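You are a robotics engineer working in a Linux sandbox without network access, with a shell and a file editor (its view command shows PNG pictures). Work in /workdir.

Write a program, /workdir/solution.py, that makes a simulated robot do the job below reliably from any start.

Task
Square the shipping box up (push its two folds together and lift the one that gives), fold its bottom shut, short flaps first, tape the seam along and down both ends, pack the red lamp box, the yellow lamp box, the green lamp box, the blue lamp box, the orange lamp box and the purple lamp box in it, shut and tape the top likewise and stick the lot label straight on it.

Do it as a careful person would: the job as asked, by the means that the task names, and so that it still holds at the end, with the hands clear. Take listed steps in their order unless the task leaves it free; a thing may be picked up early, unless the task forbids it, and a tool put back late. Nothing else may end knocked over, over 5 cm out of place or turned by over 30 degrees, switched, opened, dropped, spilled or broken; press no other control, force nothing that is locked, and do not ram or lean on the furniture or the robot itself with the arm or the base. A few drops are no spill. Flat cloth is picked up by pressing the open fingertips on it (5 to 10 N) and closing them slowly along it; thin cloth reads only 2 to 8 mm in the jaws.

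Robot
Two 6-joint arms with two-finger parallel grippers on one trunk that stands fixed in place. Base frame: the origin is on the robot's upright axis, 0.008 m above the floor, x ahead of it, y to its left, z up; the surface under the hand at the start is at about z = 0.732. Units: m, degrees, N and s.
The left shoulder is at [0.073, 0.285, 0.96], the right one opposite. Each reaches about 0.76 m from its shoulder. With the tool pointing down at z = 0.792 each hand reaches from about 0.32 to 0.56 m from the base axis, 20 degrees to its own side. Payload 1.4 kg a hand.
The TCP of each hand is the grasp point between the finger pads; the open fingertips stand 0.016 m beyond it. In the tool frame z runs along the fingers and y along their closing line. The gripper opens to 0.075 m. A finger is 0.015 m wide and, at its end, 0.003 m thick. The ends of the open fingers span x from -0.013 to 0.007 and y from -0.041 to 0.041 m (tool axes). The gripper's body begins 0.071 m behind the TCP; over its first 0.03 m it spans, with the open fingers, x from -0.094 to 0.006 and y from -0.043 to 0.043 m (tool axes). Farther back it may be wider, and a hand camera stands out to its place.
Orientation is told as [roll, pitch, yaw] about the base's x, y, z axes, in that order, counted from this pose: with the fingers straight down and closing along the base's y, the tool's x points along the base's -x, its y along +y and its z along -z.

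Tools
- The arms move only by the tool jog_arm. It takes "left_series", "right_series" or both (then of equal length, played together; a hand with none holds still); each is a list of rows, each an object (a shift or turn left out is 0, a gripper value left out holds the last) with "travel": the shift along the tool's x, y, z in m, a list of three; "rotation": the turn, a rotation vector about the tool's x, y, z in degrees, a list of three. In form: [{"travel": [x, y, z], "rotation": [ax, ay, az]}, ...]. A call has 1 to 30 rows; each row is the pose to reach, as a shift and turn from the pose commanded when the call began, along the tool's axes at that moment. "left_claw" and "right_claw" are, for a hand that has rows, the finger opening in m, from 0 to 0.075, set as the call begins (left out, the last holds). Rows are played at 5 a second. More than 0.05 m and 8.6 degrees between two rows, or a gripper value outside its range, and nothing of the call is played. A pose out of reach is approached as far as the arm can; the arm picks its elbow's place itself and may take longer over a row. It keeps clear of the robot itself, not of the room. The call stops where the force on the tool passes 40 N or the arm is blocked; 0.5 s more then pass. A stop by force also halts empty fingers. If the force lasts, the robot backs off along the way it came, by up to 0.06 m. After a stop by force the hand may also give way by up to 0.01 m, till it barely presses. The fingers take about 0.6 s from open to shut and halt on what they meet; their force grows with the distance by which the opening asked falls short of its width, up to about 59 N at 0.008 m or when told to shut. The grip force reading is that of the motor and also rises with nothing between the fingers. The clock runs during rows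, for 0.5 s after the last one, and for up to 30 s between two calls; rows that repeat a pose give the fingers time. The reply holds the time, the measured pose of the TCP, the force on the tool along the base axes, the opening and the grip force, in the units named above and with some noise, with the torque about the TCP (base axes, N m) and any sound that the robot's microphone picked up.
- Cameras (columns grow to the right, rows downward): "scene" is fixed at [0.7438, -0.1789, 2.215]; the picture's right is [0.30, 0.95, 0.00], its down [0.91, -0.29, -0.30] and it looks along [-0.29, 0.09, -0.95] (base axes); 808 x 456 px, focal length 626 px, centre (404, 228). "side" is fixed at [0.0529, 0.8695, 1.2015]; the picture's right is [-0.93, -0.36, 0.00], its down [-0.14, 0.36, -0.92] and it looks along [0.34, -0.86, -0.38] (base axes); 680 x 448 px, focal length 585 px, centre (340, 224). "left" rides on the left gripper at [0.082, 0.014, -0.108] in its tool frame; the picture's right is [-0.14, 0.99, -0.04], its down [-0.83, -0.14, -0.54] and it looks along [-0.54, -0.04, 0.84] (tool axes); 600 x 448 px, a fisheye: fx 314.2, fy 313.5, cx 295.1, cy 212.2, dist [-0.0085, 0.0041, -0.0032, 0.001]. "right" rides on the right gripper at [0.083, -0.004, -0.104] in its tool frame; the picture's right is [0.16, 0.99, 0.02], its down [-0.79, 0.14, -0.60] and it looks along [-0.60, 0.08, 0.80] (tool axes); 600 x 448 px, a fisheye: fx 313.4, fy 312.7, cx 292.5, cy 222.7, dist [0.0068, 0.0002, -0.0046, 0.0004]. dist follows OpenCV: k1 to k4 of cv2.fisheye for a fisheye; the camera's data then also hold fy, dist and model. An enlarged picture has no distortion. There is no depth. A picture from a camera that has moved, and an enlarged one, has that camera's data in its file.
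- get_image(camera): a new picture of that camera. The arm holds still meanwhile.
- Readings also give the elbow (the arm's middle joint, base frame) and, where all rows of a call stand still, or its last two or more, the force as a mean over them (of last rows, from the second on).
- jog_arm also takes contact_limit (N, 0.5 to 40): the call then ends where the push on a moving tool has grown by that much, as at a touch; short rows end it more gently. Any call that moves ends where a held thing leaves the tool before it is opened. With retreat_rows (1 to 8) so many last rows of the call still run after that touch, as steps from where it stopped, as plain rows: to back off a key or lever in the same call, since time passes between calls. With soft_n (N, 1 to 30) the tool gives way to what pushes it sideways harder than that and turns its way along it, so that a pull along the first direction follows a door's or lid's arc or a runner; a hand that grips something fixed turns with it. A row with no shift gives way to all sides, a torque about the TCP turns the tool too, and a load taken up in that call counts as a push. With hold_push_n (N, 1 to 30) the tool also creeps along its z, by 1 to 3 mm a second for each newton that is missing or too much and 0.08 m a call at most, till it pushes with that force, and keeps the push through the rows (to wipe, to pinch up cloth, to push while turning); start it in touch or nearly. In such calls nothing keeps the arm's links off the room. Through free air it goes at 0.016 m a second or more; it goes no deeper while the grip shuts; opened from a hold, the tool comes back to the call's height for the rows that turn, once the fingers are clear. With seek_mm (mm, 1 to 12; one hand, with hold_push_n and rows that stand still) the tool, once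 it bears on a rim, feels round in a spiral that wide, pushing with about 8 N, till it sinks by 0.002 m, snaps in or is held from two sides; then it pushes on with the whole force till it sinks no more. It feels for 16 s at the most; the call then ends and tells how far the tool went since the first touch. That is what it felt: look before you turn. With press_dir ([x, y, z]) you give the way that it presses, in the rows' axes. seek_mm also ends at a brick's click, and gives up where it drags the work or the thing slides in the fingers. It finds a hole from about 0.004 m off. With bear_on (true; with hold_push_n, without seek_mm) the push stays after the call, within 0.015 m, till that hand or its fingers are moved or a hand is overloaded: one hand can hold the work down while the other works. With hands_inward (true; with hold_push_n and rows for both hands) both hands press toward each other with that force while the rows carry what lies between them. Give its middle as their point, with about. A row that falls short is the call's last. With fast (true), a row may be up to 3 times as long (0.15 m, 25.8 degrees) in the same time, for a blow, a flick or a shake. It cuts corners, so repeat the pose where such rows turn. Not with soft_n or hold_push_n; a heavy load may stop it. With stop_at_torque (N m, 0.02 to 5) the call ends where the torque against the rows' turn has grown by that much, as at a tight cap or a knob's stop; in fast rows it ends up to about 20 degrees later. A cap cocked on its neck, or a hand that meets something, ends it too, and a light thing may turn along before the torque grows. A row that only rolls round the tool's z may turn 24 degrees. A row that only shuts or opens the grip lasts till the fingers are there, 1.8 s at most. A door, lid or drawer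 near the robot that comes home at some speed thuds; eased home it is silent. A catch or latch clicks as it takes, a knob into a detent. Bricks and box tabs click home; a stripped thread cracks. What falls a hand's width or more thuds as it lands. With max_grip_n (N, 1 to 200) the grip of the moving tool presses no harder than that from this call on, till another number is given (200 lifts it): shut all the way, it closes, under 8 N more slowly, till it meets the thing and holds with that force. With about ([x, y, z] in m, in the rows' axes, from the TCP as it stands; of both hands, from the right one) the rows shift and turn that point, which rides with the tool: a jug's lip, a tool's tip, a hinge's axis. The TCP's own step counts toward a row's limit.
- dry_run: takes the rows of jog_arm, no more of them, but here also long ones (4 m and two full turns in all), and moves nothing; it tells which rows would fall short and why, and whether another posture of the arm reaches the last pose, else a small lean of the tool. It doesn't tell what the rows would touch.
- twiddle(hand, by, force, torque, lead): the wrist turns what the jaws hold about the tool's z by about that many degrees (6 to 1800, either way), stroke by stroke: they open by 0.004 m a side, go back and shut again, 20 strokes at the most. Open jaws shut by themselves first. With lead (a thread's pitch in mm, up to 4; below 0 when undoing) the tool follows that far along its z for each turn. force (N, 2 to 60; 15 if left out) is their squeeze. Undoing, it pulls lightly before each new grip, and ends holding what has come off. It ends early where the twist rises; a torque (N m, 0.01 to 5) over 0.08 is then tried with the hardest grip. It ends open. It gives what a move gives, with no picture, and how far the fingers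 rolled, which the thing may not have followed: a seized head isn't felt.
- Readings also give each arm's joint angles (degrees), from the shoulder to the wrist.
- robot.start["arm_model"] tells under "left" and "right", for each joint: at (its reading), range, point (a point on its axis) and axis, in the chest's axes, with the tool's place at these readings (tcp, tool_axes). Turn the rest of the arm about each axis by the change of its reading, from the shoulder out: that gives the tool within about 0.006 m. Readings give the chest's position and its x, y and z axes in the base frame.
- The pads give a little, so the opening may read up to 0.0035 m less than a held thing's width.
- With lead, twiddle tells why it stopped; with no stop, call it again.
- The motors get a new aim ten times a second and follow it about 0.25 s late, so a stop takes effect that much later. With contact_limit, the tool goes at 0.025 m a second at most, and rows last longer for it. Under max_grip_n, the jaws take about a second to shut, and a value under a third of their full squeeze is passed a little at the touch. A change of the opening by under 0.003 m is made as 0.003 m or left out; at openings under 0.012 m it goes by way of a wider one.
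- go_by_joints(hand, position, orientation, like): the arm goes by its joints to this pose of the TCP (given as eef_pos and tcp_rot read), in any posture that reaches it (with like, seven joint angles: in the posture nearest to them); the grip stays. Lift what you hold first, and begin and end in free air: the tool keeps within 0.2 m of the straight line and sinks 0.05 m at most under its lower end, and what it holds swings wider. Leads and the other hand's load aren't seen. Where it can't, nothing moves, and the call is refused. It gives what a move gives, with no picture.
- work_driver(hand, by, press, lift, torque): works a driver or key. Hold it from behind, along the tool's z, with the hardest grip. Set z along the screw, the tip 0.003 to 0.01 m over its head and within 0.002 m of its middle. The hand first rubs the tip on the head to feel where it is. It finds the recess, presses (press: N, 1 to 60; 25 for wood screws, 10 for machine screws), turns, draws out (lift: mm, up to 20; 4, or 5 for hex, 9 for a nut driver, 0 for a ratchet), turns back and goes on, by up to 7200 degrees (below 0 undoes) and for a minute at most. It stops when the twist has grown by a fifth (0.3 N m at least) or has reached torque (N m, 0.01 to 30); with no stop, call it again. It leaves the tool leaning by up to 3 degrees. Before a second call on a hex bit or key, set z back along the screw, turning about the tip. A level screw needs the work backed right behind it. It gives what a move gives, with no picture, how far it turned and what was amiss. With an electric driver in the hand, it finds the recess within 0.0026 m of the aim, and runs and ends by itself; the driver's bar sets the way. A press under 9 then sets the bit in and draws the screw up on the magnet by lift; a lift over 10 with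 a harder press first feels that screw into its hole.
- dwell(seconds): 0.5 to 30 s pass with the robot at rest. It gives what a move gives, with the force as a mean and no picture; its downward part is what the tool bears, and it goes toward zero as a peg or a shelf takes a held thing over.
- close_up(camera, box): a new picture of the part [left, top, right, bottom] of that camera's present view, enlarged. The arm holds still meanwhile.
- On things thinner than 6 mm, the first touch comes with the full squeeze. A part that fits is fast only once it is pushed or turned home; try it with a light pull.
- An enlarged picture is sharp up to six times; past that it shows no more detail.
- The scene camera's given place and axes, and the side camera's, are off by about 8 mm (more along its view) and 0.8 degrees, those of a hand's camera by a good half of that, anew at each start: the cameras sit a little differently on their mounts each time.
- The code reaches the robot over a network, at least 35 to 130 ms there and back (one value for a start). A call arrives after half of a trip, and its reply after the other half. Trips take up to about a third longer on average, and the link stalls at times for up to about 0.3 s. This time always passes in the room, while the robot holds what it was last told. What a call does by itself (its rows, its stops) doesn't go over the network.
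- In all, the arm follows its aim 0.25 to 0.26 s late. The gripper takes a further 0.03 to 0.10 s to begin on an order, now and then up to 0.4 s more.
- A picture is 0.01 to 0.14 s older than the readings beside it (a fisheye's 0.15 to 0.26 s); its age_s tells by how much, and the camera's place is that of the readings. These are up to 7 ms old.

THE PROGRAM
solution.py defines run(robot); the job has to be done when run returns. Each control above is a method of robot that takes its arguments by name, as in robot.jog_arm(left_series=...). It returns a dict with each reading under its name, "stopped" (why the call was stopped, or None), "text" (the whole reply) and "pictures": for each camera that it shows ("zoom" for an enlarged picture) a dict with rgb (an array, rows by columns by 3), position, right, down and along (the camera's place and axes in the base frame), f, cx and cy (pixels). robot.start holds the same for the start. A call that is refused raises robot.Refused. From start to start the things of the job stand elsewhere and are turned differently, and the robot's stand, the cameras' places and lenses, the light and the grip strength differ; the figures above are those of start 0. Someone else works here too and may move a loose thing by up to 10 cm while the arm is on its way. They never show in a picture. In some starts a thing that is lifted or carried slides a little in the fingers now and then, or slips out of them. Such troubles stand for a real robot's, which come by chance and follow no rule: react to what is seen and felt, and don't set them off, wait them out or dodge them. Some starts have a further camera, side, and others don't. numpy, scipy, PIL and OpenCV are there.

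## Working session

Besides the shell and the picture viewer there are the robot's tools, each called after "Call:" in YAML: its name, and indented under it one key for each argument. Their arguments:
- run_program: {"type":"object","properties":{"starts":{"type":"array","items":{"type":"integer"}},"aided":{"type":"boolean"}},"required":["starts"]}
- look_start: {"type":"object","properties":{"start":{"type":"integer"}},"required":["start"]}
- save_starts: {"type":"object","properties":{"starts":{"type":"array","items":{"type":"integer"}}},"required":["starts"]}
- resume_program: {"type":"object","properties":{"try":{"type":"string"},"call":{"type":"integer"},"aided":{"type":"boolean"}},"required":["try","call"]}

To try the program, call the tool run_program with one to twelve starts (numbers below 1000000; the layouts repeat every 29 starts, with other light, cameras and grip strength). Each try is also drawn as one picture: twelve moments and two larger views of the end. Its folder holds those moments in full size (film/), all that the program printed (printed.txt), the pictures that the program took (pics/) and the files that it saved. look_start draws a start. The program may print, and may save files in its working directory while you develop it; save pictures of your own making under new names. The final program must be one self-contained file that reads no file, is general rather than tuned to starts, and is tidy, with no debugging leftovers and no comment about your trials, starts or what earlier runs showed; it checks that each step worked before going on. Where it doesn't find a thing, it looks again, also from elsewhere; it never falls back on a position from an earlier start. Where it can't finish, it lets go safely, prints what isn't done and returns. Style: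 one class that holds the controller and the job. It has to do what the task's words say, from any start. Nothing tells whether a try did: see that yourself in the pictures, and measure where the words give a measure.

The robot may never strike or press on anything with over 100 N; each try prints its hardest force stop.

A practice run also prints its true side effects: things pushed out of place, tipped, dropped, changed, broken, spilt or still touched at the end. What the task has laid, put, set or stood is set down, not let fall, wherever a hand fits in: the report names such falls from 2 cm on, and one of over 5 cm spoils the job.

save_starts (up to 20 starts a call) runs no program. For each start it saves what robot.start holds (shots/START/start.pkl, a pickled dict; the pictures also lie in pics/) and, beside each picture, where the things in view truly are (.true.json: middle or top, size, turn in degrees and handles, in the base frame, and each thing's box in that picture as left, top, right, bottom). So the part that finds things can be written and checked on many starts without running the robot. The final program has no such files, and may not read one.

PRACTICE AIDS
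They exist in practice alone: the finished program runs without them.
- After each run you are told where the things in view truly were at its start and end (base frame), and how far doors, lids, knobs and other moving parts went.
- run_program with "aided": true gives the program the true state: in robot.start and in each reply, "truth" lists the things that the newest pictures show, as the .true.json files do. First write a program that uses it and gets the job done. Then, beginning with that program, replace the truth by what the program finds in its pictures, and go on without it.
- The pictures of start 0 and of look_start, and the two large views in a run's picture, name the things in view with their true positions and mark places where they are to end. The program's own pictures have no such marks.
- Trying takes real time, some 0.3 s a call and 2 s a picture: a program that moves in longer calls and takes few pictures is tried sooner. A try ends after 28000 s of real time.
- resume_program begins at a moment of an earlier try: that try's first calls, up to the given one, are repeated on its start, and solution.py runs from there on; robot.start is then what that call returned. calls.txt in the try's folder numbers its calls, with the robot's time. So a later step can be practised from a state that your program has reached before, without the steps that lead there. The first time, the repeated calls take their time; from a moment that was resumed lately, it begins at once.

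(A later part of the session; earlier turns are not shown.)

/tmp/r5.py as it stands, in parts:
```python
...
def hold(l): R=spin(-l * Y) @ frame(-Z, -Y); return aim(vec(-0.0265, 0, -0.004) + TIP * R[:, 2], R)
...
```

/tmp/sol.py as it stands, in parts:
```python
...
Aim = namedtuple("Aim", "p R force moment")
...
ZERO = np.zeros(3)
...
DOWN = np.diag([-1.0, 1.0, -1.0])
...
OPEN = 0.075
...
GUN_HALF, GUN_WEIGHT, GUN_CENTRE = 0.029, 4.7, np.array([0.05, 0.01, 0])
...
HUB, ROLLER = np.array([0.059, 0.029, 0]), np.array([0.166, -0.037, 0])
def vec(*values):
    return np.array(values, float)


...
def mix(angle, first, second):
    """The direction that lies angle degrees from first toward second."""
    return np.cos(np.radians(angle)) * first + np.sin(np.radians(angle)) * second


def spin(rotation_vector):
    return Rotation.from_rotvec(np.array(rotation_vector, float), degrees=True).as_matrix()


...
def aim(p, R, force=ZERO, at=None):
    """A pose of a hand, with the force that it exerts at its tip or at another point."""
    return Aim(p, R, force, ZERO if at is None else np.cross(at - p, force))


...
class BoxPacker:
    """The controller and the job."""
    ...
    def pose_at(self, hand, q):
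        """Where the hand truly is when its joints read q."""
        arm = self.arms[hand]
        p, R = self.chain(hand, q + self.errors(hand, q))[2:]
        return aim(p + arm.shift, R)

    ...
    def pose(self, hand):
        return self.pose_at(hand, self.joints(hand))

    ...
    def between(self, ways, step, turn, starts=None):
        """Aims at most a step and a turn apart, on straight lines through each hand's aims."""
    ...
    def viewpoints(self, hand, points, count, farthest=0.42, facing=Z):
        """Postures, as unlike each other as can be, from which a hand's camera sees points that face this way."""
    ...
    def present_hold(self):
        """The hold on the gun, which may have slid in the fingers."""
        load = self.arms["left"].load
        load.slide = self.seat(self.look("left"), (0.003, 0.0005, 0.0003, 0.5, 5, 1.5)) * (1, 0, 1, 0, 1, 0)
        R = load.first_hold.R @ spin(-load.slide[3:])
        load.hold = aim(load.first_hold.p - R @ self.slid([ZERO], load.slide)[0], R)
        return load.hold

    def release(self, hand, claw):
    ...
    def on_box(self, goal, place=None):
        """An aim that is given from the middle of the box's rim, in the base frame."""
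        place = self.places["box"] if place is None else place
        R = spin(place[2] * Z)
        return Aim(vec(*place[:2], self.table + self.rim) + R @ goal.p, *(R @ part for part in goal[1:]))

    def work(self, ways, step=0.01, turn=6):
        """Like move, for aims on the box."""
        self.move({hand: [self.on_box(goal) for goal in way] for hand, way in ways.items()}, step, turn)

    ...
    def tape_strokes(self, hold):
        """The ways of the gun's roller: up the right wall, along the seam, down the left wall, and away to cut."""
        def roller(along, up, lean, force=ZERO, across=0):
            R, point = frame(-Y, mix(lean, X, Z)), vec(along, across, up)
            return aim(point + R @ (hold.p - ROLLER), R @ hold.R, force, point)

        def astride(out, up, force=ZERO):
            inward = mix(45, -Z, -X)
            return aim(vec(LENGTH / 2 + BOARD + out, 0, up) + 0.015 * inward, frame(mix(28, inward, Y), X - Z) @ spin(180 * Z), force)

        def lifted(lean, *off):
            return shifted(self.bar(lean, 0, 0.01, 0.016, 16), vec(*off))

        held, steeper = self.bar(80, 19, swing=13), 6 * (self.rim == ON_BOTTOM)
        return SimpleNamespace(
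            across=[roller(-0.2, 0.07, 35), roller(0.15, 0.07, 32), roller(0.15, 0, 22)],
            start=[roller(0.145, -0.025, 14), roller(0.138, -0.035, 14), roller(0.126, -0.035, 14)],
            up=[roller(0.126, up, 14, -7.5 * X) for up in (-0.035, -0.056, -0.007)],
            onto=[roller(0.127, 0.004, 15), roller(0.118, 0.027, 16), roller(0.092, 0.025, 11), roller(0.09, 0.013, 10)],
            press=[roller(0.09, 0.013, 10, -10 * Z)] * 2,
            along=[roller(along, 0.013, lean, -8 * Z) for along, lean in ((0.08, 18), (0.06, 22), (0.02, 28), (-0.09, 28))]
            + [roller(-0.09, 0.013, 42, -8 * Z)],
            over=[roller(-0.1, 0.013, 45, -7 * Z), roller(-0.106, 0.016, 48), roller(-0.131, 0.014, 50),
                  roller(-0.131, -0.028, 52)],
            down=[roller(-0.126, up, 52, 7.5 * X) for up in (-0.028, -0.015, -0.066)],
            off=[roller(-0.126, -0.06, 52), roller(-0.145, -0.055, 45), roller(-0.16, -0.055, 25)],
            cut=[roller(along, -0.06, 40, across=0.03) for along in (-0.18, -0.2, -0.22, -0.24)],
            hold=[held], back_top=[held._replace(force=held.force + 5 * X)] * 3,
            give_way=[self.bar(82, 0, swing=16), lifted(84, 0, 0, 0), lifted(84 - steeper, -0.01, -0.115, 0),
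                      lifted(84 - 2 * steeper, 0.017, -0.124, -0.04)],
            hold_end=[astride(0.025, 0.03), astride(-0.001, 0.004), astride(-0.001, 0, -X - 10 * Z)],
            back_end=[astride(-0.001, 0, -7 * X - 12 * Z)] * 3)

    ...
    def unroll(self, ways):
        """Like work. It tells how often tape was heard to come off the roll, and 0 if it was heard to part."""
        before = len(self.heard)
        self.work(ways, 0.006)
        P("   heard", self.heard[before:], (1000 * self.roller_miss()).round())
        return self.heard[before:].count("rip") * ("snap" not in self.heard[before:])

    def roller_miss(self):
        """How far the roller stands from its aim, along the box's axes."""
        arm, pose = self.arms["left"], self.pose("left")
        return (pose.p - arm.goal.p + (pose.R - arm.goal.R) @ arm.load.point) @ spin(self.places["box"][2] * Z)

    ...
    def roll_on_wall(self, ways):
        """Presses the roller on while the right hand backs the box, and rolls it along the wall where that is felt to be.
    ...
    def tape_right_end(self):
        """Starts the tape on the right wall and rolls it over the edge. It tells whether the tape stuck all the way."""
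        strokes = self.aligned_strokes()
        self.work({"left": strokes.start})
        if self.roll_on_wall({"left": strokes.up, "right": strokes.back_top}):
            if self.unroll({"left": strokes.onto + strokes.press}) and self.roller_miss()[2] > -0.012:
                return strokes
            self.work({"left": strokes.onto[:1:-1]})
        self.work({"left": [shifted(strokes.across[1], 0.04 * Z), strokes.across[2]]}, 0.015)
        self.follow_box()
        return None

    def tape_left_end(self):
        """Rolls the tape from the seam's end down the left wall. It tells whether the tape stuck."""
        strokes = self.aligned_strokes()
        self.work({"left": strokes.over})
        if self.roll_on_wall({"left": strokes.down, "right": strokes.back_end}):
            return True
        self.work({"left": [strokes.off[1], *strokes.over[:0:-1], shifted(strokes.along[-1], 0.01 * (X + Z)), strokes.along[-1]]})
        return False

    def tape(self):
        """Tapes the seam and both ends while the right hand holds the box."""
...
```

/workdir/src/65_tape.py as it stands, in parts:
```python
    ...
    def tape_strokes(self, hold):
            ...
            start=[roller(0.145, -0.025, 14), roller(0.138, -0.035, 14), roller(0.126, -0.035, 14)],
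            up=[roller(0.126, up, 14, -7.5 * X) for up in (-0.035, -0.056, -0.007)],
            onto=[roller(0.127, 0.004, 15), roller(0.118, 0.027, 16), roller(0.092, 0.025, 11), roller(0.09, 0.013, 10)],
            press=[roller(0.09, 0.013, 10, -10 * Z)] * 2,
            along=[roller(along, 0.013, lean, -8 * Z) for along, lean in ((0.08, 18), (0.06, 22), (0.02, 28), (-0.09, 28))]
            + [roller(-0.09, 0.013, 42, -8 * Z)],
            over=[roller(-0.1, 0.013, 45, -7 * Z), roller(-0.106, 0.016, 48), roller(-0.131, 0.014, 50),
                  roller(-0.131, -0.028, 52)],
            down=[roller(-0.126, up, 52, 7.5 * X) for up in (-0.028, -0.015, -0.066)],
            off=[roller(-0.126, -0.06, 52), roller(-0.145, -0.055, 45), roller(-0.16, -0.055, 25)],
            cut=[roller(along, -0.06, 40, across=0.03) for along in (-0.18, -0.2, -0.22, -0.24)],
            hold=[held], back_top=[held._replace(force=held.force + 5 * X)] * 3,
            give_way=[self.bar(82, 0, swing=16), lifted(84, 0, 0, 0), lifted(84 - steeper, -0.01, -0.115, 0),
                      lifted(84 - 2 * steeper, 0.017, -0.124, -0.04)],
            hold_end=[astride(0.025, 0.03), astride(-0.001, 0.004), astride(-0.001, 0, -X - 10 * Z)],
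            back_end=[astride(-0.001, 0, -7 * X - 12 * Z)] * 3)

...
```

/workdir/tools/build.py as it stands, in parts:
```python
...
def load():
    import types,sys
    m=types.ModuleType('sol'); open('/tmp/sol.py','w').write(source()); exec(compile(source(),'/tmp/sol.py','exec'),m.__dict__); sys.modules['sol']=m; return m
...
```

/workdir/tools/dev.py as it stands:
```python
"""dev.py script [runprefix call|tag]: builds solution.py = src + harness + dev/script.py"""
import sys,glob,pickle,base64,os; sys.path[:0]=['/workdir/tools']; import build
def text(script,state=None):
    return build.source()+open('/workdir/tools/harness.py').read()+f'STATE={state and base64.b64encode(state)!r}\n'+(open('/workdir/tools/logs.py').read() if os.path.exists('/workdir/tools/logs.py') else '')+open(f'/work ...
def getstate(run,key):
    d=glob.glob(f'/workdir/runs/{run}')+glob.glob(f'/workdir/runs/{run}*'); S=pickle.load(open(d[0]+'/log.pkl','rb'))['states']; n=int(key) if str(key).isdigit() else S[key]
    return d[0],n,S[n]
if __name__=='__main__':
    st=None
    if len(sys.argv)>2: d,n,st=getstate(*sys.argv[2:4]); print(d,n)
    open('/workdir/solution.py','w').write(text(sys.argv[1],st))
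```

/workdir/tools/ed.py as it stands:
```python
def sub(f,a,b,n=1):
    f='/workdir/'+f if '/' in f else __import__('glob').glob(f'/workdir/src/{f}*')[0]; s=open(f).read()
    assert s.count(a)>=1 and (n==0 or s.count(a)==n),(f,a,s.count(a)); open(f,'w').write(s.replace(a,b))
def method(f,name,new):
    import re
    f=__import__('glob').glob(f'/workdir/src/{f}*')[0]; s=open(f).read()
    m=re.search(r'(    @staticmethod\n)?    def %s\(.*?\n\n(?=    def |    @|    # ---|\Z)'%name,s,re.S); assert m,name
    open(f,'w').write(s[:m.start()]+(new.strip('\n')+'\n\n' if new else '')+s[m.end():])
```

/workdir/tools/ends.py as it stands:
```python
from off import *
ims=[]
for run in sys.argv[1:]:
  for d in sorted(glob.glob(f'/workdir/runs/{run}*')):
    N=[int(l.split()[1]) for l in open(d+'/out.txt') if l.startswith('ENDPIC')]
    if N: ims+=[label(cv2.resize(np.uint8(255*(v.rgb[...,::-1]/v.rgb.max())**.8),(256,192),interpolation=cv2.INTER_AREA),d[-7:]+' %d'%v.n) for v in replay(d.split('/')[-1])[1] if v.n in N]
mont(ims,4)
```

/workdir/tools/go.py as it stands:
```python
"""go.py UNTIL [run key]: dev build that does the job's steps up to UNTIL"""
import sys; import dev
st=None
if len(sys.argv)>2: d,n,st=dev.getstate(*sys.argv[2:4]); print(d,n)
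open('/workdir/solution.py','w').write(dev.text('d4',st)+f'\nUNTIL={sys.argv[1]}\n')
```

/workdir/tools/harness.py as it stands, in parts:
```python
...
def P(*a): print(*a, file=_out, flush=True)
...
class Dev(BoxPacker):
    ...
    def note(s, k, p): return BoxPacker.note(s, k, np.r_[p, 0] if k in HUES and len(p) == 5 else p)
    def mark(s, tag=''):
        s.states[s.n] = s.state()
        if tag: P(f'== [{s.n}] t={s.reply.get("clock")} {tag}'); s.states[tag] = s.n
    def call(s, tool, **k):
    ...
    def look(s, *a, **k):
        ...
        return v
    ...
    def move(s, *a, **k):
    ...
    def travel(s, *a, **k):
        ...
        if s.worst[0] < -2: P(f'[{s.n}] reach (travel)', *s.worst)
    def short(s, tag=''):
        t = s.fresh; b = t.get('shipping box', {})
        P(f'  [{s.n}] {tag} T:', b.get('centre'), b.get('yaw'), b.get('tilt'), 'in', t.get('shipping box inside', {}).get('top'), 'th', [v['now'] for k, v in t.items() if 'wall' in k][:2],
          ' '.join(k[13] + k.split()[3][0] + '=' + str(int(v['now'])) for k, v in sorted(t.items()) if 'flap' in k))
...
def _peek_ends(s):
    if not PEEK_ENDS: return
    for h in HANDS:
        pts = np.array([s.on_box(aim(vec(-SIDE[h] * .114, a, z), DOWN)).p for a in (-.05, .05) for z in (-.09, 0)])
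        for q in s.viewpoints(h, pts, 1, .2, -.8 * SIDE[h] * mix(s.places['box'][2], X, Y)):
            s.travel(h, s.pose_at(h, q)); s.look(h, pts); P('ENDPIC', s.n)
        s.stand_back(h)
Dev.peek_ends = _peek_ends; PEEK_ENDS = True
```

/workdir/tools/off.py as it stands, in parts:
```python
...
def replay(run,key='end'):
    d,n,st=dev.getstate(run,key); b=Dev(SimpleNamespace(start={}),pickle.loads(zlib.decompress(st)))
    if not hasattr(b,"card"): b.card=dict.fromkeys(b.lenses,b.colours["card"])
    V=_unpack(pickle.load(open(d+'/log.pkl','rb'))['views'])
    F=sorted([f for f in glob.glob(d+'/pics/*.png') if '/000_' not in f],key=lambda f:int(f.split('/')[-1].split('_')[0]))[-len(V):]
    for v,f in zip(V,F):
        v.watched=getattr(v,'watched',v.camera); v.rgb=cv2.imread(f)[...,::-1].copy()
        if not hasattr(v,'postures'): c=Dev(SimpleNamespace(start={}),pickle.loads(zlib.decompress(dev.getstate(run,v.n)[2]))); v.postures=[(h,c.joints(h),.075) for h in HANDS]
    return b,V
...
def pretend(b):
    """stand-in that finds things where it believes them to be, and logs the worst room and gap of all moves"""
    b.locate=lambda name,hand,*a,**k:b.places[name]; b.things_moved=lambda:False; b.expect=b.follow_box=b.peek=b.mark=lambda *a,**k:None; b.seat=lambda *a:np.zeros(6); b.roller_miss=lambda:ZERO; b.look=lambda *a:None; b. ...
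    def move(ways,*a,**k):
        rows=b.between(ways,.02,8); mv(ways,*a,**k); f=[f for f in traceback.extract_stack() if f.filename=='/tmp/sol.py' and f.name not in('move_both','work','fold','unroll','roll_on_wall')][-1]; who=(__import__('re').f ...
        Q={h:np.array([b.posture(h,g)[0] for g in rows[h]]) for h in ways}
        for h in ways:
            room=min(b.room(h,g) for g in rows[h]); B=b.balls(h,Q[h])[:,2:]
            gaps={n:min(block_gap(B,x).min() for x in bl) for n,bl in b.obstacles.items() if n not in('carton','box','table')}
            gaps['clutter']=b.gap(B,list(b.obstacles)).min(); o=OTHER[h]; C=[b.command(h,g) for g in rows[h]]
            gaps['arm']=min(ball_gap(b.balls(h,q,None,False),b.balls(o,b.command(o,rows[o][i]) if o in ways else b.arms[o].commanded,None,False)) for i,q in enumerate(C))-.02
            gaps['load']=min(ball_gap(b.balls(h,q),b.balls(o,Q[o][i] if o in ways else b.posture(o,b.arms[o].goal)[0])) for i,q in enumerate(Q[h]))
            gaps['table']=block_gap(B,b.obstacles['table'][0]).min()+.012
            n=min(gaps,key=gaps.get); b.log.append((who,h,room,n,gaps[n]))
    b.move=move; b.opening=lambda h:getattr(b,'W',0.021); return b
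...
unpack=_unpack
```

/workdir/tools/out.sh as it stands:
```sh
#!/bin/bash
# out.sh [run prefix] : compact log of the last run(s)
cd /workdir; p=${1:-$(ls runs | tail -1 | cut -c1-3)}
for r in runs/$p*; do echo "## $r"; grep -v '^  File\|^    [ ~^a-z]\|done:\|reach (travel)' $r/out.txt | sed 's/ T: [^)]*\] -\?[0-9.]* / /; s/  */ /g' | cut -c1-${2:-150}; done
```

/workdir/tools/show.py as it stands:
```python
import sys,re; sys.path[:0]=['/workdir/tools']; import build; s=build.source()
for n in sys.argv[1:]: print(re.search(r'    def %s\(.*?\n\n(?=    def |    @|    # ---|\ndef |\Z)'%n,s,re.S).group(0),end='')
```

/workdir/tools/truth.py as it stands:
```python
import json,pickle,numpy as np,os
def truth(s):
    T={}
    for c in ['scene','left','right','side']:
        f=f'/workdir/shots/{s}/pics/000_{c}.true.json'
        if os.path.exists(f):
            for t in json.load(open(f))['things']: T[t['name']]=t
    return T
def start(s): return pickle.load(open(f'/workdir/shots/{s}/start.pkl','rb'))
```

View /workdir/view/a.png

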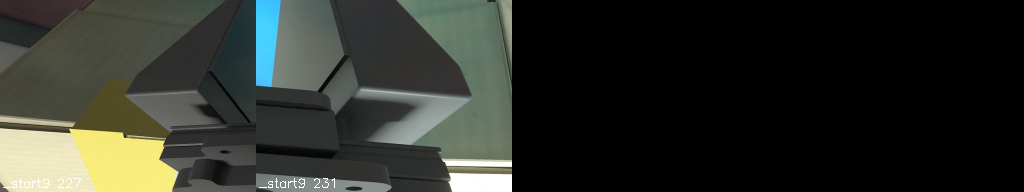

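```bash
cd /workdir && ./py tools/show.py viewpoints
cat > /tmp/e.py <<'E'
from ed import *
sub('65','down=[roller(-0.126, up, 52, 7.5 * X) for up in (-0.028, -0.015, -0.066)]','down=[roller(-0.126, up, 52, 7.5 * X - pull * Z) for up, pull in ((-0.028, 0), (-0.015, 0), (-0.025, 1.5), (-0.06, 1.5))]')
sub('tools/harness.py',"for q in s.viewpoints(h, pts, 1, .2,","for q in s.viewpoints(h, pts - .035 * Z, 1, .22,")
sub('tools/harness.py',"s.travel(h, s.pose_at(h, q)); s.look(h, pts)","s.travel(h, s.pose_at(h, q), OPEN); s.look(h, pts)")
E
./py /tmp/e.py; cat > dev/d42.py <<'E'
def main(s):
    def unroll(ways):
        if len(ways)==1 and len(ways['left'])==5 and ways['left'][0].force[2]: return BoxPacker.unroll(s,ways)
        rows=s.between({h:[s.on_box(g) for g in w] for h,w in ways.items()},.006,6); o=[]; n0=len(s.heard)
        for i in range(len(rows['left'])):
            n=len(s.heard); s.move({h:[rows[h][i]] for h in rows}); p=s.pose('left'); l=s.arms['left'].load
            r=(p.p+p.R@((ROLLER-l.hold.p)@l.hold.R)-s.on_box(aim(ZERO,DOWN)).p)@spin(s.places['box'][2]*Z)
            o.append('%d,%d,%d%s'%(*np.round(r*1000),''.join(h[0].upper() for h in s.heard[n:])))
        P(*o); return 1
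    s.unroll=unroll; s.tape()
E
./py tools/dev.py d42 104_start9 s5
```

```text
    def viewpoints(self, hand, points, count, farthest=0.42, facing=Z):
        """Postures, as unlike each other as can be, from which a hand's camera sees points that face this way."""
        arm = self.arms[hand]
        q = self.random.uniform(np.maximum(arm.low + 5, (-75, -45, 0, -70, 30, -110)),
                                np.minimum(arm.high - 5, (75, 80, 160, 90, 150, 110)), (60000, 6))
        eyes, axes = self.camera_pose(hand, q)
        sight = points.mean(0) - eyes
        seen = (points - eyes[:, None]) @ axes
        across, down = np.moveaxis(np.degrees(np.arctan2(seen[..., :2], seen[..., 2:])), -1, 0)
        good = ((np.abs(across) < 50) & (down > -40) & (down < 36)).all(1) & (unit(sight) @ facing < -0.6)
        q, distance = q[good], np.linalg.norm(sight[good], axis=1)
        good = (self.clearance(hand, q) > 0.035) & self.faces_outward(hand, q)
        q, distance = q[good], distance[good]
        if len(q) < count:
            return q
        q = q[distance <= max(farthest, np.percentile(distance, 40))]
        chosen = [q[np.abs(q - self.joints(hand)).max(1).argmin()]]
        while len(chosen) < count:
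            apart = np.linalg.norm((q[:, None] - chosen) * (1, 0.7, 0.7, 1, 1, 0.5), axis=2)
            chosen.append(q[apart.min(1).argmax()])
        return sorted(chosen, key=lambda posture: posture[5])

/workdir/runs/104_start9 165
```

Call:
resume_program:
  try: "104_start9"
  call: 165
  aided: true

```text
start 9: the program ran to its end; ended at 491 s after 97 calls; force stops 0; side effects: none; picture: runs/109_start9/film.png
truly, at the start (base frame, m): shipping box middle [0.418, 0.145, 0.733], turned -81.0 degrees; red lamp box middle [0.509, -0.266, 0.775], turned 134.0 degrees; shipping box inside top [0.369, 0.137, 0.81], turned -81.0 degrees; yellow lamp box middle [0.475, -0.203, 0.775], turned -90.0 degrees; green lamp box middle [0.56, -0.38, 0.775], turned -119.0 degrees; blue lamp box middle [0.39, -0.312, 0.775], turned 142.0 degrees; orange lamp box middle [0.37, -0.236, 0.775], turned 73.0 degrees; purple lamp box middle [0.366, -0.42, 0.775], turned 151.0 degrees; lot label middle [0.544, 0.537, 0.806], turned -80.0 degrees; shipping box back bottom flap middle [0.348, -0.018, 0.742], turned to 0.0 degrees (shut 90.0, open 0.0); shipping box front bottom flap middle [0.325, 0.13, 0.733], turned to 0.0 degrees (shut 90.0, open 0.0); shipping box left bottom flap middle [0.323, 0.166, 0.74], turned to 0.0 degrees (shut 90.0, open 0.0); shipping box back wall middle [0.441, -0.003, 0.742], turned to 178.0 degrees (shut 90.0, open 0.0); shipping box left wall middle [0.412, 0.18, 0.74], turned to 2.0 degrees (shut 90.0, open 0.0); shipping box back top flap middle [0.534, 0.011, 0.742], turned to 0.0 degrees (shut 90.0, open 0.0); shipping box front top flap middle [0.51, 0.16, 0.733], turned to 0.0 degrees (shut 90.0, open 0.0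)
truly, at the end (base frame, m): shipping box middle [0.339, 0.042, 0.863], turned -73.0 degrees; red lamp box middle [0.509, -0.266, 0.775], turned 134.0 degrees; shipping box inside top [0.412, 0.065, 0.913], turned -73.0 degrees; yellow lamp box middle [0.475, -0.203, 0.775], turned -90.0 degrees; green lamp box middle [0.56, -0.38, 0.775], turned -119.0 degrees; blue lamp box middle [0.39, -0.312, 0.775], turned 142.0 degrees; orange lamp box middle [0.37, -0.236, 0.775], turned 73.0 degrees; purple lamp box middle [0.366, -0.42, 0.775], turned 151.0 degrees; lot label middle [0.544, 0.537, 0.806], turned -80.0 degrees; shipping box left wall middle [0.379, 0.168, 0.863], turned to 87.4 degrees (shut 90.0, open 0.0); shipping box left bottom flap middle [0.389, 0.131, 0.915], turned to 89.9 degrees (shut 90.0, open 0.0); shipping box right bottom flap middle [0.436, -0.008, 0.915], turned to 89.9 degrees (shut 90.0, open 0.0); shipping box right wall middle [0.446, -0.045, 0.863], turned to 87.4 degrees (shut 90.0, open 0.0); shipping box front bottom flap middle [0.375, 0.053, 0.918], turned to 90.3 degrees (shut 90.0, open 0.0); blue tape gun middle [0.444, 0.481, 0.76], turned 117.0 degrees; shipping box left top flap middle [0.379, 0.168, 0.773], turned to 0.1 degrees (shut 90.0, open 0.0)
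truly, parts that move: shipping box back bottom flap turns from 90 (shut) to 0 (open) degrees: 0 at the start, 0 to 90.3 on the way, 90.2 at the end; shipping box front bottom flap turns from 90 (shut) to 0 (open) degrees: 0 at the start, 0 to 90.3 on the way, 90.3 at the end; shipping box left bottom flap turns from 90 (shut) to 0 (open) degrees: 0 at the start, 0 to 90 on the way, 89.9 at the end; shipping box back wall turns from 90 (shut) to 0 (open) degrees: 178 at the start, 92.5 to 178 on the way, 92.6 at the end; shipping box left wall turns from 90 (shut) to 0 (open) degrees: 2 at the start, 2 to 87.5 on the way, 87.4 at the end; shipping box back top flap turns from 90 (shut) to 0 (open) degrees: 0 at the start, 0 to 2.1 on the way, 2.1 at the end; shipping box front top flap turns from 90 (shut) to 0 (open) degrees: 0 at the start, -0.4 to 0.7 on the way, 0.7 at the end; shipping box right bottom flap turns from 90 (shut) to 0 (open) degrees: 90 at the start, 89.9 to 90 on the way, 89.9 at the end
```

```bash
cd /workdir && bash tools/out.sh 109 400 | grep -v ' box \['; ./py tools/ends.py 109 2>&1 | tail -1
```

```text
## runs/109_start9
 taping ease 0.17131692708243115 -0.8910065241883678
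 seat [ 0.0004 0.0003 -0. 0.031 -1.3414 0.2214] 0.97
 roll [-1.1 -6.9 -0.2] 0.52
 press [-7. 2. -0.] [ 1. -1. -3.] 0
 press [-10. 3. 1.] [ 3. -2. -5.] 1
 press [-16. 3. 0.] [ 4. -2. -5.] 1
126,12,-35 125,12,-35 125,12,-35 125,12,-37 125,12,-39R 125,12,-41 125,13,-44 125,13,-44 125,12,-44 124,12,-42 124,10,-34R 124,9,-27 124,9,-24 124,8,-17R 124,8,-13 124,8,-7
127,10,1 127,10,4 128,10,8 128,9,9 125,10,12 125,10,16 122,10,20 120,10,27 107,10,30 94,10,29 92,10,23 93,12,19 94,14,19 92,11,14R 91,11,14
 heard ['rip', 'rip', 'rip', 'rip', 'rip', 'rip'] [-1. -2. -3.]
 seat [ 0.0001 0. -0.0001 -0.0257 -1.0426 -0.2301] 0.89
 roll [ 3.5 -8.1 -0.4] 0.56
 press [-3. 5. 4.] [ 2. -3. -2.] 12
 press [-2. 4. 5.] [ 1. -4. -1.] 12
 press [1. 4. 7.] [-3. -5. -1.] 12
-126,15,-21 -126,15,-21 -126,14,-17 -126,13,-14R -126,13,-15 -127,13,-22R
[245] !! heard: snap
 seat [ 0.0005 0.0001 -0. -0.0404 -1.3778 0.3378] 0.92
ENDPIC 257
ENDPIC 261
== [262] t=491.3 end
```

View /workdir/view/a.png

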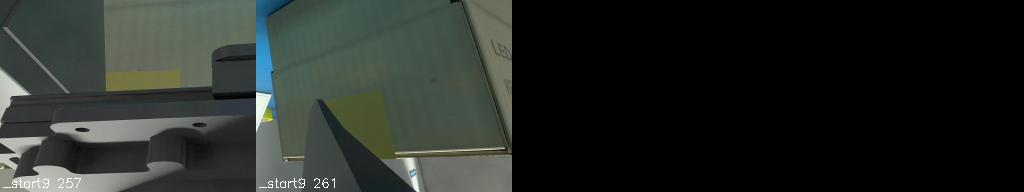

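```bash
cd /workdir
cat > /tmp/e.py <<'E'
from ed import *
sub('65','roller(0.138, -0.035, 14), roller(0.126, -0.035, 14)]','roller(0.138, -0.044, 14), roller(0.126, -0.044, 14)]')
sub('65','(-0.035, -0.056, -0.007)','(-0.044, -0.058, -0.008)')
sub('65','((-0.028, 0), (-0.015, 0), (-0.025, 1.5), (-0.06, 1.5))','((-0.026, 0), (-0.014, 0), (-0.024, 1.5), (-0.06, 1.5))')
sub('65','back_top=[held._replace(force=held.force + 5 * X)] * 3,','back_top=held._replace(force=held.force + 5 * X),')
sub('65','back_end=[astride(-0.001, 0, -7 * X - 12 * Z)] * 3)','back_end=astride(-0.001, 0, -7 * X - 12 * Z))')
method('65','roll_on_wall','''    def roll_on_wall(self, way, backing):
        """Presses the roller on while the right hand backs the box, and rolls it along the wall where that is felt to be.

        It tells whether the tape was heard to stick well down the wall.
        """
        def eased(goal, share):
            return {"left": [Aim(*goal[:2], share * goal.force, share * goal.moment)],
                    "right": [backing._replace(force=backing.force * (share, 1, 1))]}

        def height():
            pose = self.pose("left")
            return (pose.p + pose.R @ self.arms["left"].load.point)[2] - self.table - self.rim

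        for share in (0.3, 0.65, 1):
            self.work(eased(way[0], share))
        P("   press", (1000 * self.roller_miss()).round(), (1000 * (self.pose("right").p - self.arms["right"].goal.p) @ spin(self.places["box"][2] * Z)).round(), self.heard.count("rip"))
        place, stuck = self.places["box"], False
        felt = vec(*self.roller_miss()[0] * mix(place[2], X, Y), 0)
        self.note("box", place + felt)
        for goal in self.between({"left": way}, 0.0105, 6, {"left": way[0]})["left"]:
            before = height()
            if self.unroll(eased(goal, 1)) and (before + height()) / 2 < -0.028:
                stuck = True
        for share in (0.5, 0):
            self.work(eased(way[-1], share))
        self.note("box", place + felt / 2)
        return stuck
''')
sub('65','self.roll_on_wall({"left": strokes.up, "right": strokes.back_top})','self.roll_on_wall(strokes.up, strokes.back_top)')
sub('65','self.roll_on_wall({"left": strokes.down, "right": strokes.back_end})','self.roll_on_wall(strokes.down, strokes.back_end)')
sub('65','''        P("   heard", self.heard[before:], (1000 * self.roller_miss()).round())
''','')
sub('50','''        return load.hold
''','''        load.centre, load.point = (vec(GUN_CENTRE, ROLLER) - load.hold.p) @ R
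        return load.hold
''')
sub('tools/harness.py','''    def short(s''','''    def unroll(s, ways):
        n = len(s.heard); r = BoxPacker.unroll(s, ways); p = s.pose('left')
        x = (p.p + p.R @ s.arms['left'].load.point - s.on_box(aim(ZERO, DOWN)).p) @ spin(s.places['box'][2] * Z)
        print(' %d%s' % (round(x[2] * 1000), ''.join(h[0].upper() for h in s.heard[n:])), end='', file=_out); return r
    def short(s''')
sub('tools/harness.py',"P(f'== [","P(f'\\n== [")
sub('tools/harness.py',"PEEK_ENDS = True","PEEK_ENDS = False")
E
./py /tmp/e.py; cat > /tmp/c12.py <<'E'
from off import *
for run in sys.argv[1:]:
  for d in sorted(glob.glob(f'/workdir/runs/{run}*')):
    L=pickle.load(open(d+'/log.pkl','rb')); S=L['states']; last=None
    for v in unpack(L['views']):
        t=v.truth.get('shipping box inside')
        if t and S['s7']<=v.n<=S.get('s14',999) and (last is None or np.abs(np.subtract(t['top'],last)).max()>.002): last=t['top']; print(v.n,t['top'],t['yaw'],end='; ')
E
./py /tmp/c12.py 104_start1; echo; sed -n '/ s7$/,/ s14$/p' runs/104_start1/out.txt | grep -v '^  File\|^    [ ~^a-z]\| box \[\|done' | cut -c1-130
```

```text
239 [0.441, -0.007, 0.746] -65.0; 255 [0.432, 0.033, 0.746] -63.0; 272 [0.436, 0.036, 0.746] -64.0; 335 [0.439, 0.04, 0.746] -65.0; 400 [0.425, 0.059, 0.746] -69.0; 413 [0.442, 0.049, 0.746] -76.0; 
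== [239] t=481.2 s7
[247] reach (travel) -98.2 right [-19.  43.  14. 125.  91. -40.]
   miss 0.0035797794189443843
   packed red None
== [255] t=508.8 s8
[257] reach (travel) -17.4 right [ 34.  53.  14. 101.  94.  94.]
[264] reach (travel) -25.8 right [ -5.  36.  33. 112.  91.  53.]
   miss 0.0027255497023798148
[270] reach -20.8 right [ 49.  60.  14.  95.  96. -72.]
   packed yellow [-0.0026  0.0034]
== [272] t=538.8 s9
[274] reach (travel) -34.0 right [ -4.  60.  14.  64.  74. -22.]
[320] reach (travel) -70.8 right [ 11.  47.  14. 120.  91. 107.]
[327] reach (travel) -52.4 right [ 11.  51.  14. 116.  91. 108.]
[329] reach -16.2 right [ 48.  68.  14.  91.  94. -73.]
[330] reach -14.8 right [ 48.  69.  14.  90.  94. -73.]
[331] reach -12.1 right [ 47.  79.  14.  81.  94. -74.]
   miss 0.004780357647257483
[333] reach -20.8 right [ 48.  61.  14.  94.  96. -73.]
   packed green [-0.004   0.0023]
== [335] t=649.5 s10
[337] reach (travel) -39.3 right [ -6.  57.  14.  91.  68. -53.]
[357] reach (travel) -62.6 right [ -1.  52.  14. 116.  91.  86.]
   miss 0.006012008338034391
   packed blue None
== [365] t=699.3 s11
[374] reach (travel) -53.1 right [-13.  50.  14. 117.  91. 104.]
   miss 0.004257659587501572
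[380] reach -14.5 right [ 54.  59.  14.  96.  98. -65.]
   packed orange None
== [382] t=730.3 s12
[385] reach (travel) -51.3 right [-22.  56.  14. 111.  91.  87.]
[392] reach (travel) -65.4 right [-22.  53.  14. 114.  91.  87.]
[394] reach -16.1 right [ 52.  68.  14.  96.  93. -67.]
[395] reach -15.6 right [ 51.  69.  14.  95.  93. -67.]
[396] reach -5.9 right [ 51.  76.  20.  85.  91. -68.]
   miss 0.0010194623701376138
[398] reach -16.1 right [ 52.  68.  14.  96.  93. -67.]
   packed purple None
== [400] t=766.7 s13
[402] reach (travel) -24.3 right [ 53.  55.  14.  99.  97. -66.]
   apart 0.22957931169448162
== [413] t=808.0 s14
```

```bash
cd /workdir && ./py tools/show.py roll_on_wall | head -12 && grep -c "back_top=held" src/65_tape.py && ./py tools/go.py 18 && ./py -c "compile(open('solution.py').read(),'s','exec');print('ok')" && cat tools/drycheck2.py && sed -n '70,90p' tools/off.py | cut -c1-260
```

```text
    def roll_on_wall(self, way, backing):
        """Presses the roller on while the right hand backs the box, and rolls it along the wall where that is felt to be.

        It tells whether the tape was heard to stick well down the wall.
        """
        def eased(goal, share):
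            return {"left": [Aim(*goal[:2], share * goal.force, share * goal.moment)],
                    "right": [backing._replace(force=backing.force * (share, 1, 1))]}

        def height():
            pose = self.pose("left")
            return (pose.p + pose.R @ self.arms["left"].load.point)[2] - self.table - self.rim
1
ok
from off import *
for n in map(int,sys.argv[1:]):
    b=squared(n); t=time.process_time(); g=b.places['gun']; h=0
    try:
        b.stand_up(); p=b.places['box']; b.shut_flaps(); b.tape(); e=max(b.taping_ease(p,h) for h in b.gun_holds(True)); b.turn_over()
    except RuntimeError as e: print(e,[f.name for f in traceback.extract_tb(e.__traceback__)][1:4],traceback.extract_tb(e.__traceback__)[1].line); continue
    print(n,*p[:3].round(3),'in%.2f'%b.on_map(b.inland,p),'%.1f'%e,'reparked'*(g is not b.places['gun']),issues(b,[('take','gun'),('lay_gun','gun'),('set_down','gun')]),'cpu',round(time.process_time()-t),flush=True)
            gaps['arm']=min(ball_gap(b.balls(h,q,None,False),b.balls(o,b.command(o,rows[o][i]) if o in ways else b.arms[o].commanded,None,False)) for i,q in enumerate(C))-.02
            gaps['load']=min(ball_gap(b.balls(h,q),b.balls(o,Q[o][i] if o in ways else b.posture(o,b.arms[o].goal)[0])) for i,q in enumerate(Q[h]))
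            gaps['table']=block_gap(B,b.obstacles['table'][0]).min()+.012
            n=min(gaps,key=gaps.get); b.log.append((who,h,room,n,gaps[n]))
    b.move=move; b.opening=lambda h:getattr(b,'W',0.021); return b
def issues(b,skip=()):
    o={}
    for who,h,room,n,g in b.log:
        if room<0: k=f'{who}/{h[0]}/room'; o[k]=min(o.get(k,0),round(room))
        if g<.004 and (who,n) not in skip: k=f'{who}/{h[0]}/{n}'; o[k]=min(o.get(k,9),round(g*1000))
    return ' '.join(f'{k}:{v}' for k,v in o.items())
def squared(n,fresh=False):
    """a stand-in packer after the squaring"""
    import dry2
    f=f'/workdir/shots/{n}/squared.pkl'; b=pretend(scene(n))
    if fresh or not os.path.exists(f):
        b.crack_open=lambda p:0; b.home=b.places['gun']; b.shift_gun(b.parking_place()); b.square_up(); pickle.dump((b.places,b.home),open(f,'wb'))
    pl,b.home=pickle.load(open(f,'rb'))
    for k,p in pl.items(): b.note(k,p)
    b.log=[]; return b
unpack=_unpack
```

```bash
cd /workdir && cat > /tmp/e.py <<'E'
from ed import *
sub('tools/off.py',"b.roller_miss=lambda:ZERO;","b.roller_miss=lambda:ZERO; b.aligned_strokes=lambda:b.tape_strokes(b.arms['left'].load.hold); b.unroll=lambda w:b.work(w,.006) or 5;")
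sub('tools/off.py',"b.crack_open=lambda p:0;","b.crack_open=lambda p:1; b.spot_carton=lambda v,g,r:g;")
E
./py /tmp/e.py; cat tools/both.sh; (bash tools/both.sh tools/drycheck2.py > /tmp/dc2.txt 2>&1 &)
```

```text
#!/bin/bash
# runs a script over all layouts on two cores
cd /workdir; export OMP_NUM_THREADS=1 OPENBLAS_NUM_THREADS=1
./py $1 $(seq 0 14) > /tmp/o1 2>&1 & ./py $1 $(seq 15 29) > /tmp/o2 2>&1; wait; cat /tmp/o1 /tmp/o2 | cut -c1-${2:-220}
```

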